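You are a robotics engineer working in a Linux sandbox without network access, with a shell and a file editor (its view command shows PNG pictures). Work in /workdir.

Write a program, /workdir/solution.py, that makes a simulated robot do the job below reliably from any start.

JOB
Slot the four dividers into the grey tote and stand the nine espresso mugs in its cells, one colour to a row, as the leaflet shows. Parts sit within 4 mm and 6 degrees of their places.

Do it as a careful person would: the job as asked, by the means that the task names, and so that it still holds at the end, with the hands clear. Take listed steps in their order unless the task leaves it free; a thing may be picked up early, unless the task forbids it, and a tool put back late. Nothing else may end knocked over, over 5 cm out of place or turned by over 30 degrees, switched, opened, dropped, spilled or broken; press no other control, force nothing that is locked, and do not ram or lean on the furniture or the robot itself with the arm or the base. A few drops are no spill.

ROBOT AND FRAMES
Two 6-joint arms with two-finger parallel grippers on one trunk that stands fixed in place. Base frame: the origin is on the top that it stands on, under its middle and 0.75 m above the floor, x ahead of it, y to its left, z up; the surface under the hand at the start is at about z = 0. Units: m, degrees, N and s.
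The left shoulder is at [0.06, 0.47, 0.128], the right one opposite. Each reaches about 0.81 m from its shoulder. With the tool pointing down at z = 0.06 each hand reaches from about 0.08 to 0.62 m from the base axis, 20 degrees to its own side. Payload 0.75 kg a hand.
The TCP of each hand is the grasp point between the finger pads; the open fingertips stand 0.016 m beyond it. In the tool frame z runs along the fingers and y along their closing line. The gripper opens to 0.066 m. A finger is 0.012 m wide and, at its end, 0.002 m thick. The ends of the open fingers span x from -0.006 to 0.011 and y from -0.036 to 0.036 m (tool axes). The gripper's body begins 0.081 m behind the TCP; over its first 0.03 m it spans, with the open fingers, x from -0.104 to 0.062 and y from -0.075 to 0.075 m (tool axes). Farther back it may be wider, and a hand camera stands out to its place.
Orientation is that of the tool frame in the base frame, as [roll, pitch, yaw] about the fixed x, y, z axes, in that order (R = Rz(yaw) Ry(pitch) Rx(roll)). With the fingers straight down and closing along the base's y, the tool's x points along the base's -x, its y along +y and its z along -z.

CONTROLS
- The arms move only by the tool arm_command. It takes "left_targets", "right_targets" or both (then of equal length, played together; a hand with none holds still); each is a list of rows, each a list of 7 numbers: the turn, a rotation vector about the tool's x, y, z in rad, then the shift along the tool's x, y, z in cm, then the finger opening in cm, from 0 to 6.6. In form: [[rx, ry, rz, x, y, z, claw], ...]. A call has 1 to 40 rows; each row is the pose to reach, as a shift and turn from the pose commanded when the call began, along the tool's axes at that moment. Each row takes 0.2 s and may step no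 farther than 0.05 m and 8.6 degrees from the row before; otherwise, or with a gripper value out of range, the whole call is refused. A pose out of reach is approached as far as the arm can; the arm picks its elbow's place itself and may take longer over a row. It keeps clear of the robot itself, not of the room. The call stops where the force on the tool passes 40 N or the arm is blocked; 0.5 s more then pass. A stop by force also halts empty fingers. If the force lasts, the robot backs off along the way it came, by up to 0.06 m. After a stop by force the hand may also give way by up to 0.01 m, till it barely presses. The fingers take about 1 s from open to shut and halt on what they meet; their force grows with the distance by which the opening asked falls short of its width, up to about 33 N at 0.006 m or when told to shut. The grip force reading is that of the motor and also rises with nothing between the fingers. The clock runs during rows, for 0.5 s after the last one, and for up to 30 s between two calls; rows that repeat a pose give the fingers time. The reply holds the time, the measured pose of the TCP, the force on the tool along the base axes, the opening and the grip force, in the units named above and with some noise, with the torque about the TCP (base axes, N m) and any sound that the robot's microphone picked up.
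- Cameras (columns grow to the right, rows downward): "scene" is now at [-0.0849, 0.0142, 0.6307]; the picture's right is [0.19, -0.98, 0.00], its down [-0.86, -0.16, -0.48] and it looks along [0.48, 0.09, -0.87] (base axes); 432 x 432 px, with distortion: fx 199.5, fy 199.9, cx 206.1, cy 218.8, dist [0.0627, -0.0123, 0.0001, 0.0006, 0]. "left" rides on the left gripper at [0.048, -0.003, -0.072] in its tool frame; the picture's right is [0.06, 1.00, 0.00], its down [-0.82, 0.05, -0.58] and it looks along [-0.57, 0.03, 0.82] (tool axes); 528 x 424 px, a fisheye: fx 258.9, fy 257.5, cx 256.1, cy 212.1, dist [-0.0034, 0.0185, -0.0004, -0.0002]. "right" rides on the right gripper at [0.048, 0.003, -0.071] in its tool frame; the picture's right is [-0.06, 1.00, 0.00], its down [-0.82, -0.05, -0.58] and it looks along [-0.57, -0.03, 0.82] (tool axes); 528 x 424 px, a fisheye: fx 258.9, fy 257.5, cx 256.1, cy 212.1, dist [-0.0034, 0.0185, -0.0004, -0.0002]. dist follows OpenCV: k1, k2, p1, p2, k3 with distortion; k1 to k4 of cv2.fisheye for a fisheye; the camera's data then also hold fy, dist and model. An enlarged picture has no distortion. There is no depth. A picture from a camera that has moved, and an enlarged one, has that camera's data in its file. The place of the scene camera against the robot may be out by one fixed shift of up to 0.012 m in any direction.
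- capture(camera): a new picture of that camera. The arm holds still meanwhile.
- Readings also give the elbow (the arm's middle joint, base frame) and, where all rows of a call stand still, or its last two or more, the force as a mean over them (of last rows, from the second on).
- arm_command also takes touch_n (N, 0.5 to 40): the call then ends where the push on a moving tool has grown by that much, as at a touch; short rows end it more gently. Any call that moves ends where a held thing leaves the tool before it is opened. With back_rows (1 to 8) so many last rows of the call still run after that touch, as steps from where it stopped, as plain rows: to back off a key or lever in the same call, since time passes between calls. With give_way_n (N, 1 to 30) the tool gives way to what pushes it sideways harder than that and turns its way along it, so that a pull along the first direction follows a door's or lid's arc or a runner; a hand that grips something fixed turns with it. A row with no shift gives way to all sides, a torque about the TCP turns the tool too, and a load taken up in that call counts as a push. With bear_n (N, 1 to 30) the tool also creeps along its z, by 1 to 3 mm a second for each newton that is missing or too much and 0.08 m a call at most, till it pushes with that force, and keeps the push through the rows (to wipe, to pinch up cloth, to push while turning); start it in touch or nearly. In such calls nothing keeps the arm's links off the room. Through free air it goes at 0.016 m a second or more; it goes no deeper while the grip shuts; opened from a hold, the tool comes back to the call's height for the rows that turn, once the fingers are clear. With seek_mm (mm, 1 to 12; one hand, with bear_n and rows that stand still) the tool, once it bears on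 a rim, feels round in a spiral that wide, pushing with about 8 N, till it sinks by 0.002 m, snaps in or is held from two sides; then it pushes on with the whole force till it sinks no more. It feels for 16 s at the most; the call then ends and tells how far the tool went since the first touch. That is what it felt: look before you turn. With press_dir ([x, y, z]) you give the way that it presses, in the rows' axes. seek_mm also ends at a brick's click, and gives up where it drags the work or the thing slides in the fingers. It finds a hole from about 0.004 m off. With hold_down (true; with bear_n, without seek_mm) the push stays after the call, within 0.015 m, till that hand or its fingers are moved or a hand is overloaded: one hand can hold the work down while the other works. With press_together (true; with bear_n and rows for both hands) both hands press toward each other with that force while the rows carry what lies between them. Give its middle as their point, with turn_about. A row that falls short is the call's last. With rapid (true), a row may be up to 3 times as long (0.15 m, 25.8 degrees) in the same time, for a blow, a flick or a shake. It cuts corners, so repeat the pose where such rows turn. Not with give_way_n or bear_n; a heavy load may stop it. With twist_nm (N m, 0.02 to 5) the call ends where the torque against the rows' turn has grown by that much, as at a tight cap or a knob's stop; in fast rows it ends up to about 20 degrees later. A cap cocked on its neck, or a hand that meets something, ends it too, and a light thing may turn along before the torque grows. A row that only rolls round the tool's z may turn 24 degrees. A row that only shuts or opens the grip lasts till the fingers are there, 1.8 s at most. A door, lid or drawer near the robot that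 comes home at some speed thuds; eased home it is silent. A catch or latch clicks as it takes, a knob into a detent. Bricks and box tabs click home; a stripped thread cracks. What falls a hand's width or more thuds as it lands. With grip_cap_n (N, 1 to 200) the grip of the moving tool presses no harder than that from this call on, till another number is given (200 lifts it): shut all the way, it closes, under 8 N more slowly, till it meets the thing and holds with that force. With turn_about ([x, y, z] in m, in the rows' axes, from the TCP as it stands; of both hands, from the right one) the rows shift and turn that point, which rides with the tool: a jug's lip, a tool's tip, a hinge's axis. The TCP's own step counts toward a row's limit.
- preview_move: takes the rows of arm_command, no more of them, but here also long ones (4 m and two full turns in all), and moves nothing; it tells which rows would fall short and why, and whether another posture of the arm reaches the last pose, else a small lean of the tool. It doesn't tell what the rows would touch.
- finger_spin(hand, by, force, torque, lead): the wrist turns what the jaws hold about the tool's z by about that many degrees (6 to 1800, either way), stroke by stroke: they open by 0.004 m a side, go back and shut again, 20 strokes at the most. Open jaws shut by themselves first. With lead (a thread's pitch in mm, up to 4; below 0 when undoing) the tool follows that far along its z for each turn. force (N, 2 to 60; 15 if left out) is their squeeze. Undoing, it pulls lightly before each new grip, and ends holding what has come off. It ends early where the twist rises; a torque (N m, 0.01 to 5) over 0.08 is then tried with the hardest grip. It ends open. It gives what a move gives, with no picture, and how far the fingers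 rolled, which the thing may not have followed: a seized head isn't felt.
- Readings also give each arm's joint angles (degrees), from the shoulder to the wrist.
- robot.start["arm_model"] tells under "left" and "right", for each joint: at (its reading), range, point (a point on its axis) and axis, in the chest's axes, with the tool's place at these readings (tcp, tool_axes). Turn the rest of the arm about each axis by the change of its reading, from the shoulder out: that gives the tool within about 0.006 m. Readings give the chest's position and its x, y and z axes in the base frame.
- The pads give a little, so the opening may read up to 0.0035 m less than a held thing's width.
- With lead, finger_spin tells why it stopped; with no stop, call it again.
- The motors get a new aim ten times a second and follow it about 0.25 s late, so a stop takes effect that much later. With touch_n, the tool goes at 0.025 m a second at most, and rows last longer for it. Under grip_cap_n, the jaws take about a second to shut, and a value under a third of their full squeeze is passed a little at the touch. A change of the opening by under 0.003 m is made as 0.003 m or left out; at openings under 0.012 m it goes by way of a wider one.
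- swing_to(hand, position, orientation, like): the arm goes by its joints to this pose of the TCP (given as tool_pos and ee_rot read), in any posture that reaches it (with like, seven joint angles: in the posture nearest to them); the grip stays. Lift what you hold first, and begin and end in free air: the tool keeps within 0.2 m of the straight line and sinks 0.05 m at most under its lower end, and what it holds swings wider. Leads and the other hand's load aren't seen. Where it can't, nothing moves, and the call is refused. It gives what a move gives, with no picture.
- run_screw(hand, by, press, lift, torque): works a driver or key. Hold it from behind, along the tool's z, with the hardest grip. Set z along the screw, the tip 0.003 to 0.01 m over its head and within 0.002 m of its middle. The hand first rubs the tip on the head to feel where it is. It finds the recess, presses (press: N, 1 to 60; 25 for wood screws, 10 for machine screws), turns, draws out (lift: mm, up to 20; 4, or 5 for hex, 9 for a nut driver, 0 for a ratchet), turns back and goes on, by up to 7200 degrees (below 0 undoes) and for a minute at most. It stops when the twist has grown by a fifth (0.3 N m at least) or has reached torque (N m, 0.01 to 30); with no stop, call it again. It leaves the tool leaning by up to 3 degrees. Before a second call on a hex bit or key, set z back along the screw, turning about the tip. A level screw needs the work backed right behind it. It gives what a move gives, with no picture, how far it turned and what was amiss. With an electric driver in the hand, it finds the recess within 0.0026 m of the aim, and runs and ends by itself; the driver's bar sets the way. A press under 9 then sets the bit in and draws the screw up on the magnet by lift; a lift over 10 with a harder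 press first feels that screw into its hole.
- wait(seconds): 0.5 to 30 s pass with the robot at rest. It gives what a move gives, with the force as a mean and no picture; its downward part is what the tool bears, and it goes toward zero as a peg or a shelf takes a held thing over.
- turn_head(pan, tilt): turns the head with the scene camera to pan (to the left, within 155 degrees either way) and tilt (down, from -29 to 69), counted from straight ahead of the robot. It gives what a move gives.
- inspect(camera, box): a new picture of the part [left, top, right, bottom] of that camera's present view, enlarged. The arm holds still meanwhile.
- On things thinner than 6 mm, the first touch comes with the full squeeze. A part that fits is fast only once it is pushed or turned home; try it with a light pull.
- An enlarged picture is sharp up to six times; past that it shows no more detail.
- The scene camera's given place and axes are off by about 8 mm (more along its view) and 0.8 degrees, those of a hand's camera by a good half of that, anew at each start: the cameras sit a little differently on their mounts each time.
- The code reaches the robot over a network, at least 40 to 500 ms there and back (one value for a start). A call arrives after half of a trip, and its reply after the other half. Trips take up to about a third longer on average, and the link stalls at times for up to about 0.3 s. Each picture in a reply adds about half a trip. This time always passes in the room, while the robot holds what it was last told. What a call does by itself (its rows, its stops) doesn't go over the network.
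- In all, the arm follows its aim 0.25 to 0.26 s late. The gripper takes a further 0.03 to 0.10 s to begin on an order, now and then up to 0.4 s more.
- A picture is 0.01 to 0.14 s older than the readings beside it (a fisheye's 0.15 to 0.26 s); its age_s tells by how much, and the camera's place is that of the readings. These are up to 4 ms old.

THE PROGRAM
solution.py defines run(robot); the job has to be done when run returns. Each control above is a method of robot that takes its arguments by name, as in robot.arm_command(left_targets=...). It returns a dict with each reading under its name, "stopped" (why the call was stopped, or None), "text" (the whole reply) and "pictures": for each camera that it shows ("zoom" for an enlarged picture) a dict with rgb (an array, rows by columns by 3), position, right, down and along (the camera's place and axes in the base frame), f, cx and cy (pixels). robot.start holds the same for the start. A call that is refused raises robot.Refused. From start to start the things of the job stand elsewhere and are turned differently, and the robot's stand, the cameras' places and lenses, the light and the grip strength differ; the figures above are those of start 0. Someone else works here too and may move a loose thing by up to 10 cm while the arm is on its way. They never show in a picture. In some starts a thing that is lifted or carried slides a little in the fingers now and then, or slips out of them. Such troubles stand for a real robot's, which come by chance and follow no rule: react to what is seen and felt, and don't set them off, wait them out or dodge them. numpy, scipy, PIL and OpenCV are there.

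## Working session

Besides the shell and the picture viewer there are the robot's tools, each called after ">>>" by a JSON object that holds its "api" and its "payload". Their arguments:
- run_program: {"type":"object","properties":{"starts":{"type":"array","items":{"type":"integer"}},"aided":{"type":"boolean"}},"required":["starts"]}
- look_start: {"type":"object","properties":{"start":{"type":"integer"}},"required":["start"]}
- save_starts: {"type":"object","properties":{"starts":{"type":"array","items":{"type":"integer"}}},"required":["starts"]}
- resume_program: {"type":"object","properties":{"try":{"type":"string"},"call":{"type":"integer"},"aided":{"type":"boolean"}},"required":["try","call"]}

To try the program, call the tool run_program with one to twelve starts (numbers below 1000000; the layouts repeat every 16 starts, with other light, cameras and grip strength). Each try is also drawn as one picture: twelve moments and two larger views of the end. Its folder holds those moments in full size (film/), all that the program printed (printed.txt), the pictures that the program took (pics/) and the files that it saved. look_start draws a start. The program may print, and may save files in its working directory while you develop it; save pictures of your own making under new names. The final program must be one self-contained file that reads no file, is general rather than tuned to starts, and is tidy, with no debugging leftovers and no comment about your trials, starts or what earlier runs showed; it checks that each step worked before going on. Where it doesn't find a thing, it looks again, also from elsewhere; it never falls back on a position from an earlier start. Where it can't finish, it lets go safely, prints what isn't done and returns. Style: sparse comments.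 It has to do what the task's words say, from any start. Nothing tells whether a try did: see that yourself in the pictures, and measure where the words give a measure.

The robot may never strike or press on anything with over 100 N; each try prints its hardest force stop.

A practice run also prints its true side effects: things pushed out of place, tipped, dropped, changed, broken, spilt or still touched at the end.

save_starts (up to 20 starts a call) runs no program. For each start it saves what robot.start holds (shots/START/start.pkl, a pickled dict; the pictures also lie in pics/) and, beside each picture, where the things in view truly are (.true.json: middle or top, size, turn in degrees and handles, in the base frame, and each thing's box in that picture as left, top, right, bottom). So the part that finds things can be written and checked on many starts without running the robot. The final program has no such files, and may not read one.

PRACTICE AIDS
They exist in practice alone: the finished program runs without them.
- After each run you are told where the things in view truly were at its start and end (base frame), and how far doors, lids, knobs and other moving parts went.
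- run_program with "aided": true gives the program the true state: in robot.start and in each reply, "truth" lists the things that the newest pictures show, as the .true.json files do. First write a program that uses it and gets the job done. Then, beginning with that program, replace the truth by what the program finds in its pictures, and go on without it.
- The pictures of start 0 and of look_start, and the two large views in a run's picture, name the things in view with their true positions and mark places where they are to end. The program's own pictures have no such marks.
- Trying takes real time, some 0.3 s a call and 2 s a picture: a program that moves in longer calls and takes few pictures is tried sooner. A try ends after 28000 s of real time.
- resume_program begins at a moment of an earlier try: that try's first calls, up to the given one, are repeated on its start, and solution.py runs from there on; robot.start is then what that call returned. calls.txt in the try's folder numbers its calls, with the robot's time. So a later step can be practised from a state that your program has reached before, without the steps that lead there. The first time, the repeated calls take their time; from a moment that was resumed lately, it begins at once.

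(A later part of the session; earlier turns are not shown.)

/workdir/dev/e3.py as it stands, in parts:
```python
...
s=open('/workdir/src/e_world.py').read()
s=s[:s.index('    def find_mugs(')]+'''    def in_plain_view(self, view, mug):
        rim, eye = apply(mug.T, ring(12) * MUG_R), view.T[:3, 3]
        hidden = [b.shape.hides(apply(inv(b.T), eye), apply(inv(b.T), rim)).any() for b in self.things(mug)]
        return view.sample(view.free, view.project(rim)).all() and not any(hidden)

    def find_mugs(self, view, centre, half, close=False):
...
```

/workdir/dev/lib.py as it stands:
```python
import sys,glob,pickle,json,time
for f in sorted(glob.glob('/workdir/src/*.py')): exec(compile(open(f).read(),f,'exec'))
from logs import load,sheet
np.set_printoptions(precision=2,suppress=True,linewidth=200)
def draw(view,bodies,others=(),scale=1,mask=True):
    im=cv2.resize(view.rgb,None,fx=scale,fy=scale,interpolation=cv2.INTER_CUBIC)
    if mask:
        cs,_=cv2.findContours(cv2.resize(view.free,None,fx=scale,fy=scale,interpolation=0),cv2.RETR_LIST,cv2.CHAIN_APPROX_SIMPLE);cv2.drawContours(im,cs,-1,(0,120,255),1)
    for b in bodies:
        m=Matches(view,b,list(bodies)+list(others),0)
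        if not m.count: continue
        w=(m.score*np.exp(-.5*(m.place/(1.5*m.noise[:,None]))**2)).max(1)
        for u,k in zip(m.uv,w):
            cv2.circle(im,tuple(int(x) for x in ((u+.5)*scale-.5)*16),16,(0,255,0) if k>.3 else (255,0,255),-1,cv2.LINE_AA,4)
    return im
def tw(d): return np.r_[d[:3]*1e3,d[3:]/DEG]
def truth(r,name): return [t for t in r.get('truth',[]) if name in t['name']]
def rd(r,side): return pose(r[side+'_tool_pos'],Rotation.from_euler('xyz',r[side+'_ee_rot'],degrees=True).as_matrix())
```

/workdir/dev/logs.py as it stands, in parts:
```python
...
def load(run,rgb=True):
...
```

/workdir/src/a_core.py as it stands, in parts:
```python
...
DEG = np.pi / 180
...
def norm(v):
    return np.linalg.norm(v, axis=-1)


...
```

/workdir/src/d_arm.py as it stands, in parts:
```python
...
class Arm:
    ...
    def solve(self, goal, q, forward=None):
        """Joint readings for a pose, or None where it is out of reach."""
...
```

View /workdir/tmp/a.png

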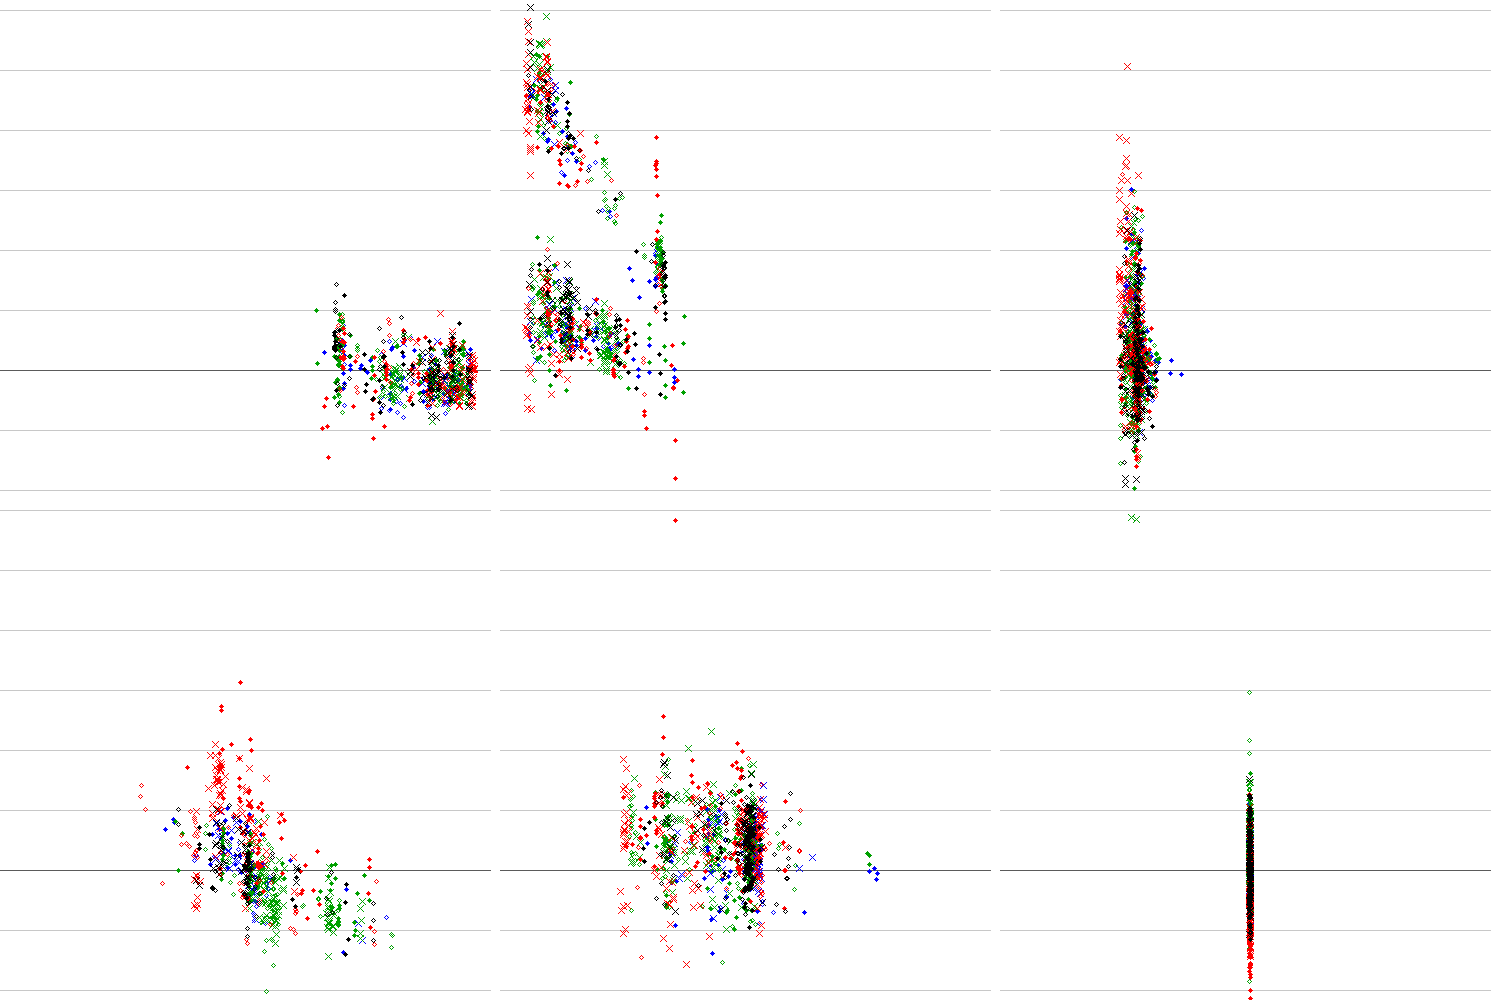

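```bash
cd /workdir/dev && cat > t15.py <<'E'
from lib import *
A=pickle.load(open('../tmp/lag.pkl','rb'))
D=[d for d in A if d['learn']]
def feats(d,j):
    J=d['J'];T=d['T'];com=T[:3,3]-.12*T[:3,2]
    lev=lambda p:-np.cross(J[3:,j],p-d['pts'][j])[2]
    mug=d['load'] in('red','blue','yellow');s=d['push'][j]
    return np.array([1,s,lev(com),s*abs(lev(com)),mug*lev(T[:3,3]),s*mug*abs(lev(T[:3,3]))])
for j in range(6):
    S=[d for d in D if abs(d['push'][j])==1 and abs(d['want'][j]-d['before'][j])>.5*DEG]
    F=np.array([feats(d,j) for d in S]);y=np.array([(d['q'][j]-d['aim'][j])/DEG for d in S])
    x=np.linalg.solve(F.T@F+1e-4*np.eye(6),F.T@y);r=y-F@x
    print(j,len(S),x,'sd %.3f'%r.std())
    for who in('approach','line','travel'):
        m=np.array([d['who']==who for d in S]);print('    ',who,m.sum(),'mean*dir %.3f sd %.3f'%((r*F[:,1])[m].mean(),r[m].std()),end='')
    print()
    g={}
    for d,f,e in zip(S,F,r): g.setdefault((d['run'][9:],d['side'][0]),[]).append((f[1],e))
    print('    ',' '.join('%s%s(%.2f %.2f|%.2f)'%(*k,np.mean([e for s,e in v if s<0]),np.mean([e for s,e in v if s>0]),np.std([e for s,e in v if s>0])) for k,v in g.items()))
for who in('approach','line'):
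  for mug in (0,1):
    E=np.array([d['J']@(d['q']-d['want']) for d in D if d['who']==who and (d['load'] in('red','blue','yellow'))==mug]);print(who,mug,len(E),'mean',tw(E.mean(0)),'sd',tw(E.std(0)))
E
python3 t15.py
```

```text
0 683 [ 0.01 -0.14  0.    0.    0.    0.  ] sd 0.134
     approach 339 mean*dir 0.005 sd 0.106     line 4 mean*dir -0.119 sd 0.185     travel 340 mean*dir -0.003 sd 0.157
     0l(-0.08 -0.02|0.10) 0r(0.02 -0.07|0.10) 5l(-0.03 0.03|0.11) 5r(0.04 0.00|0.10) 1l(0.02 -0.00|0.16) 1r(0.03 0.00|0.10) 12l(0.01 0.02|0.15) 12r(0.00 0.01|0.10)
1 914 [-0.23 -0.12  2.86 -1.38  0.1  -0.09] sd 0.226
     approach 293 mean*dir 0.000 sd 0.214     line 299 mean*dir -0.001 sd 0.218     travel 322 mean*dir 0.000 sd 0.242
     0l(-0.12 -0.04|0.13) 0r(-0.01 0.02|0.15) 5l(0.09 0.02|0.23) 5r(0.00 -0.01|0.17) 1l(-0.06 -0.18|0.29) 1r(0.06 0.07|0.17) 12l(-0.05 0.10|0.20) 12r(0.04 0.10|0.15)
2 1030 [-0.52 -0.12  2.99 -0.82  0.73 -0.25] sd 0.354
     approach 353 mean*dir -0.023 sd 0.344     line 332 mean*dir -0.005 sd 0.347     travel 345 mean*dir 0.029 sd 0.370
     0l(0.09 0.17|0.22) 0r(0.14 0.03|0.24) 5l(-0.20 -0.01|0.37) 5r(0.15 -0.08|0.31) 1l(0.16 0.15|0.43) 1r(-0.23 -0.06|0.32) 12l(-0.08 -0.03|0.32) 12r(-0.07 -0.12|0.34)
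3 679 [ 0.06 -0.16  9.81  3.03  1.66 -1.38] sd 0.261
     approach 320 mean*dir -0.084 sd 0.252     line 88 mean*dir 0.048 sd 0.368     travel 271 mean*dir 0.084 sd 0.222
     0r(-0.16 -0.08|0.16) 0l(-0.02 0.08|0.17) 5l(-0.07 0.02|0.14) 5r(-0.21 -0.06|0.19) 1l(0.36 0.34|0.26) 1r(-0.08 -0.18|0.18) 12r(-0.11 -0.07|0.14) 12l(-0.11 -0.03|0.18)
4 1030 [ 0.06 -0.16  4.03 -0.01 -1.4  -0.69] sd 0.263
     approach 353 mean*dir -0.030 sd 0.251     line 332 mean*dir -0.014 sd 0.270     travel 345 mean*dir 0.045 sd 0.264
     0l(-0.09 -0.12|0.27) 0r(-0.05 -0.08|0.25) 5l(-0.05 0.02|0.31) 5r(0.03 -0.01|0.30) 1l(0.07 0.02|0.32) 1r(0.00 0.10|0.31) 12l(-0.05 0.04|0.18) 12r(0.05 -0.05|0.19)
5 851 [-0.02 -0.18  6.85 -2.46  3.24 -1.62] sd 0.271
     approach 315 mean*dir -0.036 sd 0.236     line 187 mean*dir 0.059 sd 0.309     travel 349 mean*dir 0.001 sd 0.278
     0l(0.03 0.07|0.14) 0r(-0.02 0.05|0.15) 5l(0.04 0.05|0.16) 5r(0.07 0.14|0.28) 1l(-0.32 -0.28|0.30) 1r(0.05 0.03|0.17) 12l(0.09 0.02|0.19) 12r(0.03 0.08|0.21)
approach 0 184 mean [ 0.11 -0.13 -0.02 -0.03 -0.01 -0.03] sd [0.84 0.78 1.72 0.2  0.21 0.17]
approach 1 169 mean [ 0.03  0.02 -1.82  0.04  0.13  0.01] sd [0.85 0.71 3.29 0.34 0.24 0.18]
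line 0 212 mean [ 0.02  0.03 -0.36 -0.03  0.    0.  ] sd [0.73 0.68 2.59 0.26 0.21 0.19]
line 1 120 mean [-0.08  0.11 -1.12  0.07  0.04  0.04] sd [0.97 0.85 2.24 0.23 0.19 0.19]
```

```bash
cd /workdir/dev && cat > t16.py <<'E'
from lib import *
from scipy.optimize import minimize
A=pickle.load(open('../tmp/lag.pkl','rb'))
G={}
for d in A:
    J=d['J'];T=d['T'];com=T[:3,3]-.12*T[:3,2]
    d['lev']=-np.cross(J[3:].T,com-d['pts'])[:,2];d['mug']=d['load'] in('red','blue','yellow')
    G.setdefault((d['run'],d['side']),[]).append(d)
def sim(p,j,post):
    a,f,b,h,m,k1,k2,tau,kl=p;E=[]
    for ds in G.values():
        loc=np.zeros(2);glob=np.zeros(2)
        for d in ds:
            loc*=np.exp(-norm(d['q']-d['before'])/max(.02,abs(tau)))
            if not d['learn']: continue
            s=d['push'][j];L=d['lev'][j]*post;w=np.array([1-s,1+s])/2
            e=(d['q'][j]-d['aim'][j])/DEG-(a+f*s+b*L+h*s*abs(L)+m*d['mug']*L+w@(loc+glob))
            E.append(e)
            if abs(s)==1:
                e=np.clip(e,-.8,.8);loc+=k1*e*w+k2*e*(1-w);glob+=kl*e*(w+.5*(1-w))
    return np.array(E)
D=[d for ds in G.values() for d in ds if d['learn']]
fine=np.array([d['who']!='travel' for d in D])
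init=[[0,-.14,0,0,0],[-.23,-.12,2.86,-1.38,.1],[-.5,-.12,3,-.8,.7],[.06,-.16,9.8,0,0],[.06,-.16,4,0,0],[0,-.18,6.8,0,0]]
E=[]
for j in range(6):
    s=minimize(lambda p:np.mean(sim(p,j,1)[fine]**2),init[j]+[.4,.2,1,.05],method='BFGS',options=dict(maxiter=25));E.append(sim(s.x,j,1))
    print(j,s.x,'rms %.3f'%np.sqrt(s.fun),'now %.3f'%np.sqrt(np.mean([((d['q'][j]-d['want'][j])/DEG)**2 for d,f in zip(D,fine) if f])))
E=np.array(E).T*DEG
for who in('approach','line'):
  for mug in (0,1):
    C=np.array([d['J']@e for d,e in zip(D,E) if d['who']==who and d['mug']==mug]);print(who,mug,len(C),'mean',tw(C.mean(0)),'sd',tw(C.std(0)))
E
timeout 550 python3 t16.py
```

```text
0 [-0.02 -0.13  0.    0.    0.    0.26 -0.01  1.    0.05] rms 0.102 now 0.110
1 [-0.14 -0.04  2.71 -1.61  0.17  0.27  0.26  1.01  0.07] rms 0.177 now 0.306
2 [-0.48 -0.1   2.65 -1.08  0.33  0.25  0.21  1.29  0.04] rms 0.310 now 0.349
3 [-0.03 -0.2   9.74 -0.02  0.01  0.17 -0.02  1.01  0.11] rms 0.174 now 0.195
4 [ 0.08 -0.18  3.64  0.03 -0.68  0.23  0.15  0.89  0.02] rms 0.254 now 0.286
5 [-0.02 -0.14  6.8  -0.   -0.    0.21  0.09  1.02  0.06] rms 0.212 now 0.235
approach 0 184 mean [-0.06 -0.04 -0.29 -0.01  0.03 -0.04] sd [0.71 0.61 0.93 0.14 0.15 0.14]
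approach 1 169 mean [-0.03  0.09  0.15 -0.    0.01 -0.  ] sd [0.74 0.56 1.1  0.16 0.14 0.14]
line 0 212 mean [-0.08  0.04  0.25 -0.01 -0.02  0.01] sd [0.68 0.64 1.14 0.15 0.13 0.18]
line 1 120 mean [-0.1  -0.03 -0.02 -0.   -0.02  0.02] sd [0.88 0.73 1.15 0.17 0.14 0.16]
```

```bash
cd /workdir && wc -l src/*.py && cat src/a_core.py src/b_fit.py
```

```text
   96 src/a_core.py
  195 src/b_fit.py
  170 src/c_shapes.py
  124 src/c_spot.py
  266 src/d_arm.py
  214 src/e_world.py
  563 src/f_job.py
 1628 total
"""Slots four dividers into the tote, then stands nine mugs in its cells."""
from collections import namedtuple

import cv2
import numpy as np
from scipy.spatial.transform import Rotation

X, Y, Z = np.eye(3)
DEG = np.pi / 180

# Tote frame: origin under its middle, x along the long side, y towards the blue row.
TOTE = np.array([.245, .227, .056])
WALL, FLOOR = .004, .0055
PITCH = np.array([.080, .074])
ROWS = (('blue', 1), ('yellow', 0), ('red', -1))
MUG_OFFSET, HANDLE_TURN = np.array([-.0038, -.0031]), 39.5 * DEG

# Divider frame: origin at the middle of its top edge, x along it.
LENGTH = {'long': .235, 'short': .217}
BOARD_T, BOARD_H, RACK_TOP = .003, .046, .051

# Mug frame: origin at the middle of its rim, x towards the handle.
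MUG_R, MUG_H = .028, .060


def rot(v):
    return cv2.Rodrigues(np.array(v, float))[0]


def rotvec(R):
    return Rotation.from_matrix(R).as_rotvec()


def pose(p=(0, 0, 0), R=np.eye(3)):
    T = np.eye(4)
    T[:3, :3], T[:3, 3] = R, p
    return T


def flat(x, y, z, yaw=0.):
    return pose((x, y, z), rot(Z * yaw))


def inv(T):
    return pose(-T[:3, :3].T @ T[:3, 3], T[:3, :3].T)


def apply(T, P):
    return np.asarray(P) @ T[:3, :3].T + T[:3, 3]


def nudged(T, twist):
    return pose(T[:3, 3] + twist[:3], rot(twist[3:]) @ T[:3, :3])


def raised(T, dz):
    return pose(T[:3, 3] + Z * dz, T[:3, :3])


def gap(A, B):
    """The shift and turn, in base axes, that take pose A to pose B."""
    return np.r_[B[:3, 3] - A[:3, 3], rotvec(B[:3, :3] @ A[:3, :3].T)]


def yaw_of(T):
    return np.arctan2(T[1, 0], T[0, 0])


def wrap(a, period=2 * np.pi):
    return (a + period / 2) % period - period / 2


def norm(v):
    return np.linalg.norm(v, axis=-1)


def unit(v):
    return v / np.maximum(norm(v), 1e-12)[..., None]


def lattice(low, high, counts=(2, 2, 2)):
    ticks = [np.linspace(*span) for span in zip(low, high, counts)]
    return np.stack(np.meshgrid(*ticks), -1).reshape(-1, 3)


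def outside_box(P, low, high):
    d = np.maximum(np.asarray(low) - P, P - high)
    return norm(np.maximum(d, 0)) + np.minimum(d.max(-1), 0)


def spread(shift, turn, axes=np.eye(3)):
    """Square root of a pose covariance from deviations (m, degrees) along the given axes."""
    s = np.r_[np.broadcast_to(shift, 3), np.broadcast_to(turn, 3) * DEG]
    return (np.kron(np.eye(2), axes) * s)[:, s > 0]


class Body:
    """A pose to be fitted: a guess and the square root of its covariance."""

    def __init__(self, T, root=np.zeros((6, 0)), shape=None):
        self.shape = shape
        self.reset(T, root)

    def reset(self, T, root=np.zeros((6, 0))):
        self.T, self.guess, self.root = T.copy(), T.copy(), root
        self.cov = root @ root.T
        return self


class View(Body):
    """A picture and the pose of the camera that took it."""

    def __init__(self, pic):
        axes = Rotation.from_matrix(np.array([pic['right'], pic['down'], pic['along']]).T)
        super().__init__(pose(pic['position'], axes.as_matrix()))
        self.told = self.T.copy()
        self.rgb = np.asarray(pic['rgb'])
        self.log = np.log(cv2.GaussianBlur(self.rgb.astype(np.float32), (0, 0), .6) + 12)
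        self.focal = np.array([pic['f'], pic.get('fy', pic['f'])])
        self.centre = np.array([pic['cx'], pic['cy']]) - .5
        self.fisheye = pic.get('model') == 'fisheye'
        self.dist = np.asarray(pic.get('dist', np.zeros(5)))
        h, w = self.rgb.shape[:2]
        self.free = np.zeros((h, w), np.uint8)
        self.free[2:-2, 2:-2] = 1
        if self.fisheye:
            v, u = np.mgrid[:h, :w]
            self.free[np.hypot(u - self.centre[0], v - self.centre[1]) > 1.06 * self.focal[0]] = 0

    def lens(self, C):
        k = self.dist
        if self.fisheye:
            r = np.maximum(norm(C[..., :2]), 1e-9)
            t = np.minimum(np.arctan2(r, C[..., 2]), 1.7)
            xy = C[..., :2] * (t * np.polyval([*k[::-1], 1], t * t) / r)[..., None]
        else:
            xy = C[..., :2] / np.maximum(C[..., 2:], 1e-3)
            r2 = np.minimum((xy ** 2).sum(-1, keepdims=True), 4)
            xy = xy * (1 + k[0] * r2 + k[1] * r2 ** 2 + 2 * (xy @ k[[3, 2]])[..., None]) + r2 * k[[3, 2]]
        return xy * self.focal + self.centre

    def project(self, P):
        return self.lens(apply(inv(self.T), P))

    def sample(self, image, uv):
        m = np.clip(uv, -9, 9999).astype(np.float32).reshape(-1, uv.shape[-2], 2)
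        out = cv2.remap(image, m, None, cv2.INTER_LINEAR)
        return out.reshape(uv.shape[:-1] + image.shape[2:])

    def block(self, corners, margin):
        """Marks the picture of a convex solid as hidden."""
        C = apply(inv(self.T), corners)
        t = np.linspace(0, 1, 9)[:, None, None, None]
        C = (C[None, :, None] * t + C[None, None] * (1 - t)).reshape(-1, 3)
        C = C[C[:, 2] > .003]
        if len(C):
            hull = cv2.convexHull(np.clip(self.lens(C), -5000, 5000).astype(np.int32))
            cv2.fillConvexPoly(self.free, hull, 0)
            cv2.polylines(self.free, [hull], True, 0, 2 * margin)


# Cues: how log red, green and blue change on leaving a shape across its outline.
BLUISH = np.array([1., 0, -1])
BROWNISH = -BLUISH
BRIGHT = -np.ones(3) / 3
WHITISH = np.array([0, -.3, -.7])
DARK = -BRIGHT
ANY = np.zeros(3)


def edge(P, along, out, cue, radius=0., weight=1.):
    """Edge samples as rows: point, direction, outward side, cue, rounding radius, weight."""
    rows = np.empty((len(P), 14))
    rows[:, :3], rows[:, 3:6], rows[:, 6:9], rows[:, 9:12] = P, along, out, cue
    rows[:, 12], rows[:, 13] = radius, weight
    return rows


def line(a, b, out, cue, radius=0., weight=1., step=.006):
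    a, b = np.asarray(a, float), np.asarray(b, float)
    n = max(2, int(norm(b - a) / step))
    return edge(a + (b - a) * (np.arange(n)[:, None] + .5) / n, unit(b - a), out, cue, radius, weight)


def behind_box(eye, P, low, high):
    d = eye - P
    d[np.abs(d) < 1e-9] = 1e-9
    a, b = (np.asarray(low) - P) / d, (np.asarray(high) - P) / d
    enter, leave = np.minimum(a, b).max(1), np.maximum(a, b).min(1)
    return (enter < leave) & (leave > .003 / norm(d)) & (enter < 1)


class Matches:
    """Image edges found across the outline of one body in one view."""

    def __init__(self, view, body, others, reach):
        self.view, self.body = view, body
        eye = view.T[:3, 3]
        E = body.shape.edges(apply(inv(body.T), eye))
        P, R = apply(body.T, E[:, :3]), body.T[:3, :3]
        along, ray = E[:, 3:6] @ R.T, unit(P - eye)
        side = unit(np.cross(along, ray))
        side *= np.sign((side * (E[:, 6:9] @ R.T)).sum(1))[:, None]
        P = P + side * E[:, 12:13]
        uv = view.project(P)
        keep = view.sample(view.free, uv) > 0
        keep &= ((P - eye) @ view.T[:3, 2] > .01) & (norm(np.cross(along, ray)) > .2)
        for other in others:
            if other is not body:
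                back = inv(other.T)
                keep &= ~other.shape.hides(apply(back, eye), apply(back, P))
        P, E, uv, along, side = (a[keep] for a in (P, E, uv, along, side))
        self.count, self.P, self.uv, self.weight = len(P), P, uv, E[:, 13]
        if not self.count:
            return
        D = np.stack([(view.project(P + 1e-5 * a) - uv) / 1e-5 for a in np.eye(3)], -1)
        tangent = unit(np.einsum('nij,nj->ni', D, along))
        normal = tangent[:, ::-1] * [1, -1]
        normal *= np.sign(np.einsum('ni,nij,nj->n', normal, D, side))[:, None]
        g = np.einsum('ni,nij->nj', normal, D)
        self.normal = normal
        self.jac = {body: np.c_[g, np.cross(P - body.T[:3, 3], g)] @ body.root,
                    view: -np.c_[g, np.cross(P - eye, g)] @ view.root}
        self.noise = np.hypot(.45, .00025 * norm(g))
        sway = np.sqrt(sum((j ** 2).sum(1) for j in self.jac.values()))
        span = int(np.clip(reach * sway.max() + 4 * self.noise.max(), 5, 70))
        steps = np.arange(-span - 2, span + 3)
        grid = uv[:, None] + steps[:, None] * normal[:, None]
        profile = sum(view.sample(view.log, grid + k * tangent[:, None]) for k in (-1.5, 0, 1.5)) / 3
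        slope = profile[:, 2:] - profile[:, :-2]
        cue = E[:, 9:12]
        slope = np.where(cue.any(1)[:, None], np.einsum('nsc,nc->ns', slope, cue), norm(slope) / 1.7)
        a, b, c = slope[:, :-2], slope[:, 1:-1], slope[:, 2:]
        peak = (b > a) & (b >= c) & (b > .02) & (view.sample(view.free, grid[:, 2:-2]) > 0)
        score = np.where(peak, b * b / (b * b + .08 ** 2), 0)
        place = steps[2:-2] + (a - c) / np.minimum(2 * (a - 2 * b + c), -1e-9) * peak
        best = np.argsort(-score, 1)[:, :6]
        self.score, self.place = np.take_along_axis(score, best, 1), np.take_along_axis(place, best, 1)


def align(pairs, others=(), starts=60):
    """Fits the poses of views and bodies to image edges; gives each pair's (share matched, samples)."""
    movers = list(dict.fromkeys(b for pair in pairs for b in pair))
    cuts = np.cumsum([0] + [b.root.shape[1] for b in movers])
    part = {b: slice(i, j) for b, i, j in zip(movers, cuts, cuts[1:])}
    solids = list(dict.fromkeys([body for _, body in pairs] + list(others)))
    n, rng = cuts[-1], np.random.default_rng(0)
    z = np.zeros(n)
    result = {pair: (0., 0) for pair in pairs}
    for b in movers:
        b.T = b.guess.copy()
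    for reach, tries in ((3., starts), (.5, starts // 3), (0, 1), (0, 1)):
        found = [m for m in (Matches(*pair, solids, reach) for pair in pairs) if m.count]
        if not found:
            break
        J = np.zeros((sum(m.count for m in found), n))
        ends = np.cumsum([0] + [m.count for m in found])
        for m, i, j in zip(found, ends, ends[1:]):
            for b, block in m.jac.items():
                J[i:j, part[b]] = block
        place, score, noise, weight = (np.concatenate([getattr(m, k) for m in found])
                                       for k in ('place', 'score', 'noise', 'weight'))
        dz = rng.normal(size=(tries * 12, n)) * reach / 3
        dz[0] = 0

        def fitness(dz, blur):
            r = place - (dz @ J.T)[..., None]
            w = score * np.exp(-.5 * (r / blur[:, None]) ** 2)
            return w.max(2) @ weight - ((z + dz) ** 2).sum(1), r, w

        wide = reach * norm(J) / 10
        dz = dz[np.argsort(-fitness(dz, 2 * noise + wide)[0])[:tries]] if tries > 1 else dz[:1]
        for k in (1, 1, .7, .5, .35, .2, .1, 0, 0):
            blur = 1.5 * noise + k * (wide + noise)
            _, r, w = fitness(dz, blur)
            w *= (weight / blur ** 2)[:, None] / (w.sum(2, keepdims=True) + .15)
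            H = (J.T * w.sum(2)[:, None]) @ J + np.eye(n)
            dz = dz + np.linalg.solve(H, ((w * r).sum(2) @ J - z - dz)[..., None])[..., 0]
        value, _, w = fitness(dz, 1.5 * noise)
        k = np.argmax(value)
        z = z + dz[k]
        cov = np.linalg.inv(H[k])
        for b in movers:
            b.T = nudged(b.guess, b.root @ z[part[b]])
            b.cov = b.root @ cov[part[b], part[b]] @ b.root.T
        result = {pair: (0., 0) for pair in pairs}
        for m, i, j in zip(found, ends, ends[1:]):
            result[m.view, m.body] = (np.average(w[k, i:j].max(1), weights=m.weight), m.count)
    return result
```

```bash
cd /workdir && cat src/c_shapes.py src/c_spot.py
```

```text
class ToteShape:
    ROUND = .0015

    def edges(self, eye):
        rows = []
        for axis, across in ((0, 1), (1, 0)):
            half = np.eye(3)[across] * (TOTE[across] / 2 - .007)
            for out in np.eye(3)[axis] * [[1], [-1]]:
                mid = out * (TOTE[axis] / 2 - self.ROUND)
                if eye @ out < TOTE[axis] / 2:
                    mid, side = mid + Z * (TOTE[2] - self.ROUND), out + Z
                else:
                    mid, side = mid + Z * self.ROUND, out - Z
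                rows.append(line(mid - half, mid + half, side, BLUISH, self.ROUND))
        return np.vstack(rows)

    def walls(self):
        for axis in (0, 1):
            for sign in (1, -1):
                low, high = TOTE * [-.5, -.5, 0], TOTE * [.5, .5, 1]
                low[axis], high[axis] = sorted((sign * TOTE[axis] / 2, sign * (TOTE[axis] / 2 - WALL)))
                yield low, high

    def hides(self, eye, P):
        return np.any([behind_box(eye, P, *wall) for wall in self.walls()], 0)

    def distance(self, P):
        return np.min([outside_box(P, *wall) for wall in self.walls()], 0)


class BoardShape:
    CHAMFER, NOTCH = .003, .002

    def __init__(self, kind):
        self.kind, self.half = kind, LENGTH[kind] / 2
        self.notch = PITCH[0 if kind == 'long' else 1] / 2
        self.cue = np.array([-1.3, 0, .7]) if kind == 'long' else BRIGHT
        self.box = (-self.half, -BOARD_T / 2, -BOARD_H), (self.half, BOARD_T / 2, 0)
        self.hull = lattice(*self.box, (12, 1, 2)) * [1, 0, 1]

    def edges(self, eye):
        near = Y * np.copysign(BOARD_T / 2, eye[1])
        end, mouth, low = self.half - self.CHAMFER, self.NOTCH + self.CHAMFER, -Z * BOARD_H
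        whole = [(-end, end)]
        parts = [(-end, -self.notch - mouth), (mouth - self.notch, self.notch - mouth), (self.notch + mouth, end)]
        top, bottom = (parts, whole) if self.kind == 'long' else (whole, parts)
        facing, astride = abs(eye[1]) / norm(eye) > .12, abs(eye[1]) < BOARD_T / 2
        rows = [line(X * a - near, X * b - near, -near, self.cue, step=.004) for a, b in top]
        if facing or astride:
            rows += [line(X * a + near, X * b + near, near, self.cue, weight=.5, step=.004) for a, b in top]
        if not astride:
            rows += [line(X * a + near + low, X * b + near + low, near - Z * .001, ANY if facing else self.cue,
                          weight=.6) for a, b in bottom]
        for s in (1, -1):
            tip, drop = s * X * self.half - Z * self.CHAMFER, low + 2 * Z * self.CHAMFER
            if facing:
                p = tip + (-near if s * eye[0] > self.half else near)
                rows.append(line(p, p + drop, s * X, ANY, step=.003))
                z = (-.005, -.021) if self.kind == 'long' else (-.025, -.041)
                for t in (1, -1):
                    p = X * (s * self.notch + t * self.NOTCH)
                    p = p + (-near if t * (p[0] - eye[0]) > 0 else near)
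                    rows.append(line(p + Z * z[0], p + Z * z[1], -t * X, ANY, step=.004, weight=.6))
            else:
                if s * eye[0] > self.half + .02:
                    rows += [line(tip + d, tip + d + drop, d, self.cue, step=.004) for d in (near, -near)]
                    tip = tip + drop
                rows.append(line(tip - near / 2, tip + near / 2, s * X - Z * (s * eye[0] > self.half + .02) * 2,
                                 self.cue, weight=2))
        return np.vstack(rows)

    def hides(self, eye, P):
        return behind_box(eye, P, *self.box)

    def distance(self, P):
        return outside_box(P, *self.box)


def ring(n):
    a = (np.arange(n) + .5) * 2 * np.pi / n
    return np.c_[np.cos(a), np.sin(a), 0 * a]


class MugShape:
    INNER, OUTER, LIP, FOOT = .023, .028, .001, .027
    HANDLE_AT, HANDLE_SIZE, HANDLE_R = np.array([.0308, 0, -.0295]), np.array([.0115, 0, .017]), .003

    hull = np.vstack([ring(8) * MUG_R, ring(8) * MUG_R - Z * MUG_H, [.045, 0, -.04]])

    def __init__(self, handle=True):
        self.handle = handle

    def handle_line(self, n):
        a = np.linspace(-.9, 1.25, n)[:, None]
        return (self.HANDLE_AT + (X * np.cos(a) + Z * np.sin(a)) * self.HANDLE_SIZE,
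                unit((Z * np.cos(a) - X * np.sin(a)) * self.HANDLE_SIZE))

    def edges(self, eye):
        out = ring(40)
        along = np.cross(Z, out)
        rows = [edge(out * self.INNER - Z * self.LIP, along, -out, BRIGHT),
                edge(out * self.OUTER - Z * self.LIP, along, out, BRIGHT, weight=.7)]
        foot = (out @ eye > MUG_R + .004) & (out[:, 0] < .9)
        rows.append(edge(out[foot] * self.FOOT - Z * MUG_H, along[foot], out[foot], ANY, weight=.4))
        if self.handle:
            P, along = self.handle_line(12)
            seen = ~self.hides(eye, P, .002)
            side = np.cross(along, eye - P)[seen]
            rows += [edge(P[seen], along[seen], s * side, WHITISH, self.HANDLE_R) for s in (1, -1)]
        return np.vstack(rows)

    def hides(self, eye, P, margin=.0005):
        d = eye - P
        dz = np.where(np.abs(d[:, 2]) < 1e-9, 1e-9, d[:, 2])
        t = np.sort(np.clip((np.array([[-MUG_H], [0]]) - P[:, 2]) / dz, 0, 1), 0)
        closest = np.clip(-(P * d)[:, :2].sum(1) / np.maximum((d[:, :2] ** 2).sum(1), 1e-12), *t)
        return (t[1] > t[0]) & (norm((P + d * closest[:, None])[:, :2]) < MUG_R + margin)

    def distance(self, P):
        body = outside_box(np.c_[norm(P[:, :2]), P[:, 2]], (-MUG_R, -MUG_H), (MUG_R, 0))
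        return np.minimum(body, outside_box(P, (0, -.004, -.05), (.046, .004, -.009)))


class LeafletShape:
    """The leaning sheet; origin at the middle of its foot, x away from the reader."""
    HALF, TOP = .21, np.array([.153, 0, .265])

    def edges(self, eye):
        a, b = Y * self.HALF, -Y * self.HALF
        return np.vstack([line(a, b, -self.TOP, WHITISH, step=.015),
                          line(a + self.TOP, b + self.TOP, self.TOP, BRIGHT, step=.015, weight=.5)]
                         + [line(p, p + self.TOP, p, BRIGHT, step=.008) for p in (a, b)])

    def hides(self, eye, P):
        return np.zeros(len(P), bool)

    def distance(self, P):
        face = P @ unit(np.cross(self.TOP, Y))
        return np.maximum(face, outside_box(P, (0, -self.HALF, 0), (.2, self.HALF, self.TOP[2]))) - .004


class FingerShape:
    """Outline of both fingers in the tool frame, as the hand camera sees it."""
    LINES = (((9.1, 1.5, 14), (17.6, 18.4, -27), X, .002), ((4.2, 0, 16), (-2.6, 0, 16), Z - Y, .001),
             ((-2.1, 0, 13), (-19.3, 4.2, -42), -X - Y, .003))
    TIP = [[9.5, 0, 16], [9.5, 1.5, 16], [-2.5, 0, 16], [-2.5, 1.5, 16], [-23, 4, -53], [-23, 24, -53],
           [21, 24, -42], [21, 4, -42]]
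    ROOT = [[x, y, z] for x, z in ((27, -45), (26, -57), (21, -72), (-23, -53), (-23, -81)) for y in (4, 25)]

    def __init__(self, opening):
        self.opening = opening

    def place(self, mm, sign):
        return (np.array(mm) / 1000 + Y * self.opening / 2) * [1, sign, 1]

    def edges(self, eye):
        return np.vstack([line(self.place(a, s), self.place(b, s), out * [1, s, 1], DARK, step=step)
                          for a, b, out, step in self.LINES for s in (1, -1)])

    def solids(self):
        return [self.place(part, s) for part in (self.TIP, self.ROOT) for s in (1, -1)]

    def cloud(self):
        mm = []
        for z in (16, 12, 8, 4, 0, -6, -12, -20, -30, -42, -57, -72):
            up = min(16 - z, 62)
            mm += [(x, y, z) for x in np.linspace(-3 - .3 * up, 9.5 + .2 * up, 3) for y in (0, 2 + .39 * up)]
        return np.vstack([self.place(mm, s) for s in (1, -1)])


def plan_of(view, z, centre, half, step):
    """The log picture resampled on a level square, with its points and which of them are in view."""
    ticks = np.arange(-half, half + step / 2, step)
    P = np.stack(np.broadcast_arrays(centre[0] + ticks[:, None], centre[1] + ticks, z), -1)
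    uv = view.project(P)
    seen = (view.sample(view.free, uv) > 0) & ((P - view.T[:3, 3]) @ view.T[:3, 2] > .01)
    return view.sample(view.log, uv), P, seen


def peaks(score, floor, radius, limit):
    top = cv2.dilate(score.astype(np.float32), np.ones((2 * radius + 1,) * 2, np.uint8))
    found, kept = np.argwhere((score.astype(np.float32) >= top) & (score > floor)), []
    for at in sorted(map(tuple, found), key=lambda k: -score[k]):
        if len(kept) < limit and all(np.abs(np.subtract(at, k)).max() > radius for k in kept):
            kept.append(at)
    return kept


def spot_outline(view, shape, centre, half, yaws, limit=6):
    """Rough poses of a large shape on the table, best first, from its blurred outline."""
    step = .008
    scale = view.focal[0] / norm(np.r_[centre[:2], 0] - view.T[:3, 3])
    blur = max(1., .6 * step * scale)
    soft = cv2.GaussianBlur(view.log, (0, 0), blur)
    slopes = [np.gradient(soft, axis=a) * 2.5 * blur * view.free[..., None] for a in (1, 0)]
    ticks = np.arange(-half, half + step / 2, step)
    shifts = np.stack(np.broadcast_arrays(ticks[:, None], ticks, 0.), -1)
    scores = []
    for yaw in yaws:
        T = flat(*centre[:2], 0, yaw)
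        E = shape.edges(apply(inv(T), view.T[:3, 3]))
        E = E[::max(1, len(E) // 45)]
        P = apply(T, E[:, :3])
        uv = view.project(P)
        normal = unit(view.project(P + E[:, 3:6] @ T[:3, :3].T * 1e-4) - uv)[:, ::-1] * [1, -1]
        normal *= np.sign((normal * (view.project(P + E[:, 6:9] @ T[:3, :3].T * 1e-4) - uv)).sum(1))[:, None]
        uv = view.project(shifts[:, :, None] + P)
        slope = sum((view.sample(s, uv) * (E[:, 9:12] * n[:, None])).sum(-1) for s, n in zip(slopes, normal.T))
        slope = np.maximum(slope, 0)
        scores.append((slope / (slope + .15)) @ E[:, 13] / E[:, 13].sum())
    scores = np.array(scores)
    found = [(scores[(k, *at)], flat(*(centre[:2] + shifts[at][:2]), 0, yaws[k]))
             for k in range(len(yaws)) for at in peaks(scores[k], .2, 3, 2)]
    return [T for _, T in sorted(found, key=lambda f: -f[0])[:limit]]


def mug_colour(log):
    """Which mug colour most of these log pixels have, if any."""
    rg, gb = log[..., 0] - log[..., 1], log[..., 1] - log[..., 2]
    votes = {'blue': rg + gb < -.35, 'red': (rg > .5) & (gb < .5 * rg), 'yellow': (gb > .6) & (gb > 1.6 * rg)}
    best = max(votes, key=lambda c: votes[c].mean())
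    return best if votes[best].mean() > .45 else None


def spot_mugs(view, centre, half, z=MUG_H):
    """Rough rim centres and colours of upright mugs: white rings round a coloured inside."""
    step = .002
    log, P, seen = plan_of(view, z, centre, half, step)
    white = log.min(2)
    wide = cv2.dilate(white, np.ones((2, 2), np.uint8))
    total, count = np.zeros(white.shape), np.zeros(white.shape)
    for d in ring(20)[:, :2] / step:
        rim, inside = (tuple(-np.round(d * r).astype(int)) for r in (.0255, .017))
        ok = np.roll(seen, rim, (0, 1)) & np.roll(seen, inside, (0, 1))
        total += ok * np.clip((np.roll(wide, rim, (0, 1)) - np.roll(white, inside, (0, 1))) / .9, -1, 1)
        count += ok
    found = []
    for at in peaks(cv2.GaussianBlur(total / np.maximum(count, 15), (0, 0), .7), .55, 12, 30):
        uv = view.project(P[at] + np.vstack([ring(16) * r for r in (.008, .013, .018)]))
        colour = mug_colour(view.sample(view.log, uv))
        if colour:
            found.append((P[at], colour))
    return found


def handle_votes(view, mug, others):
    """Evidence for each of 90 turns of the handle about the mug's axis: a pale line, darker on both sides."""
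    shape, eye = mug.shape, view.T[:3, 3]
    P, along = shape.handle_line(10)
    turns = np.array([mug.T[:3, :3] @ rot(Z * a) for a in np.arange(90) * 4 * DEG])
    P = (np.einsum('aij,nj->ani', turns, P) + mug.T[:3, 3]).reshape(-1, 3)
    side = unit(np.cross(np.einsum('aij,nj->ani', turns, along).reshape(-1, 3), eye - P)) * .0058
    uv = [view.project(P + k * side) for k in (0, 1, -1)]
    mid, a, b = (view.sample(view.log, u) for u in uv)
    seen = np.all([view.sample(view.free, u) > 0 for u in uv], 0)
    for other in dict.fromkeys([mug, *others]):
        back = inv(other.T)
        seen &= ~other.shape.hides(apply(back, eye), apply(back, P))
    pale = np.clip(1.5 - np.ptp(mid, axis=1) / .4, 0, 1)
    ridge = [np.clip((mid - flank).mean(1) / .25, 0, 1) for flank in (a, b)]
    return (seen * (pale * (.15 + .85 * ridge[0] * ridge[1]) - .25)).reshape(90, -1).sum(1)


def board_kind(view, T):
    """'long' for a brown top edge, 'short' for a white one, told against the ground round it."""
    along = np.linspace(-.09, .09, 25)[:, None] * X
    top = np.median(view.sample(view.log, view.project(apply(T, along))), 0)
    return 'long' if top[0] - top[2] > .38 else 'short'


def spot_boards(view, centre, half, z=RACK_TOP):
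    """Rough poses of dividers standing on edge: pale lines of their length."""
    step = .001
    log, P, seen = plan_of(view, z, centre, half, step)
    red, n = np.ascontiguousarray(log[..., 0]), len(log)
    found = []
    for angle in np.arange(-90, 90, 1.5):
        M = cv2.getRotationMatrix2D((n / 2 - .5, n / 2 - .5), -angle, 1)
        turned = cv2.blur(cv2.warpAffine(red, M, (n, n)), (1, 5))
        ok = cv2.warpAffine(seen.astype(np.float32), M, (n, n)) > .99
        ok &= np.roll(ok, 4, 1) & np.roll(ok, -4, 1)
        ridge = np.clip((turned - np.maximum(np.roll(turned, 4, 1), np.roll(turned, -4, 1))) / .1, 0, 1) * ok
        ridge = cv2.dilate(ridge, np.ones((1, 3), np.uint8))
        score = 1.6 * cv2.blur(ridge, (1, 222), borderType=0) - .6 * cv2.blur(ridge, (1, 270), borderType=0) * 1.2
        for row, col in peaks(cv2.GaussianBlur(score, (0, 0), 1), .35, 12, 6):
            v, u = cv2.invertAffineTransform(M) @ [col, row, 1]
            found.append((score[row, col], flat(*(P[0, 0, :2] + np.array([u, v]) * step), z, angle * DEG)))
    kept = []
    for _, T in sorted(found, key=lambda f: -f[0]):
        if all(abs(apply(inv(K), T[:3, 3])[1]) > .012 or norm(K[:3, 3] - T[:3, 3]) > .2 for K in kept):
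            kept.append(T)
    return kept[:10]
```

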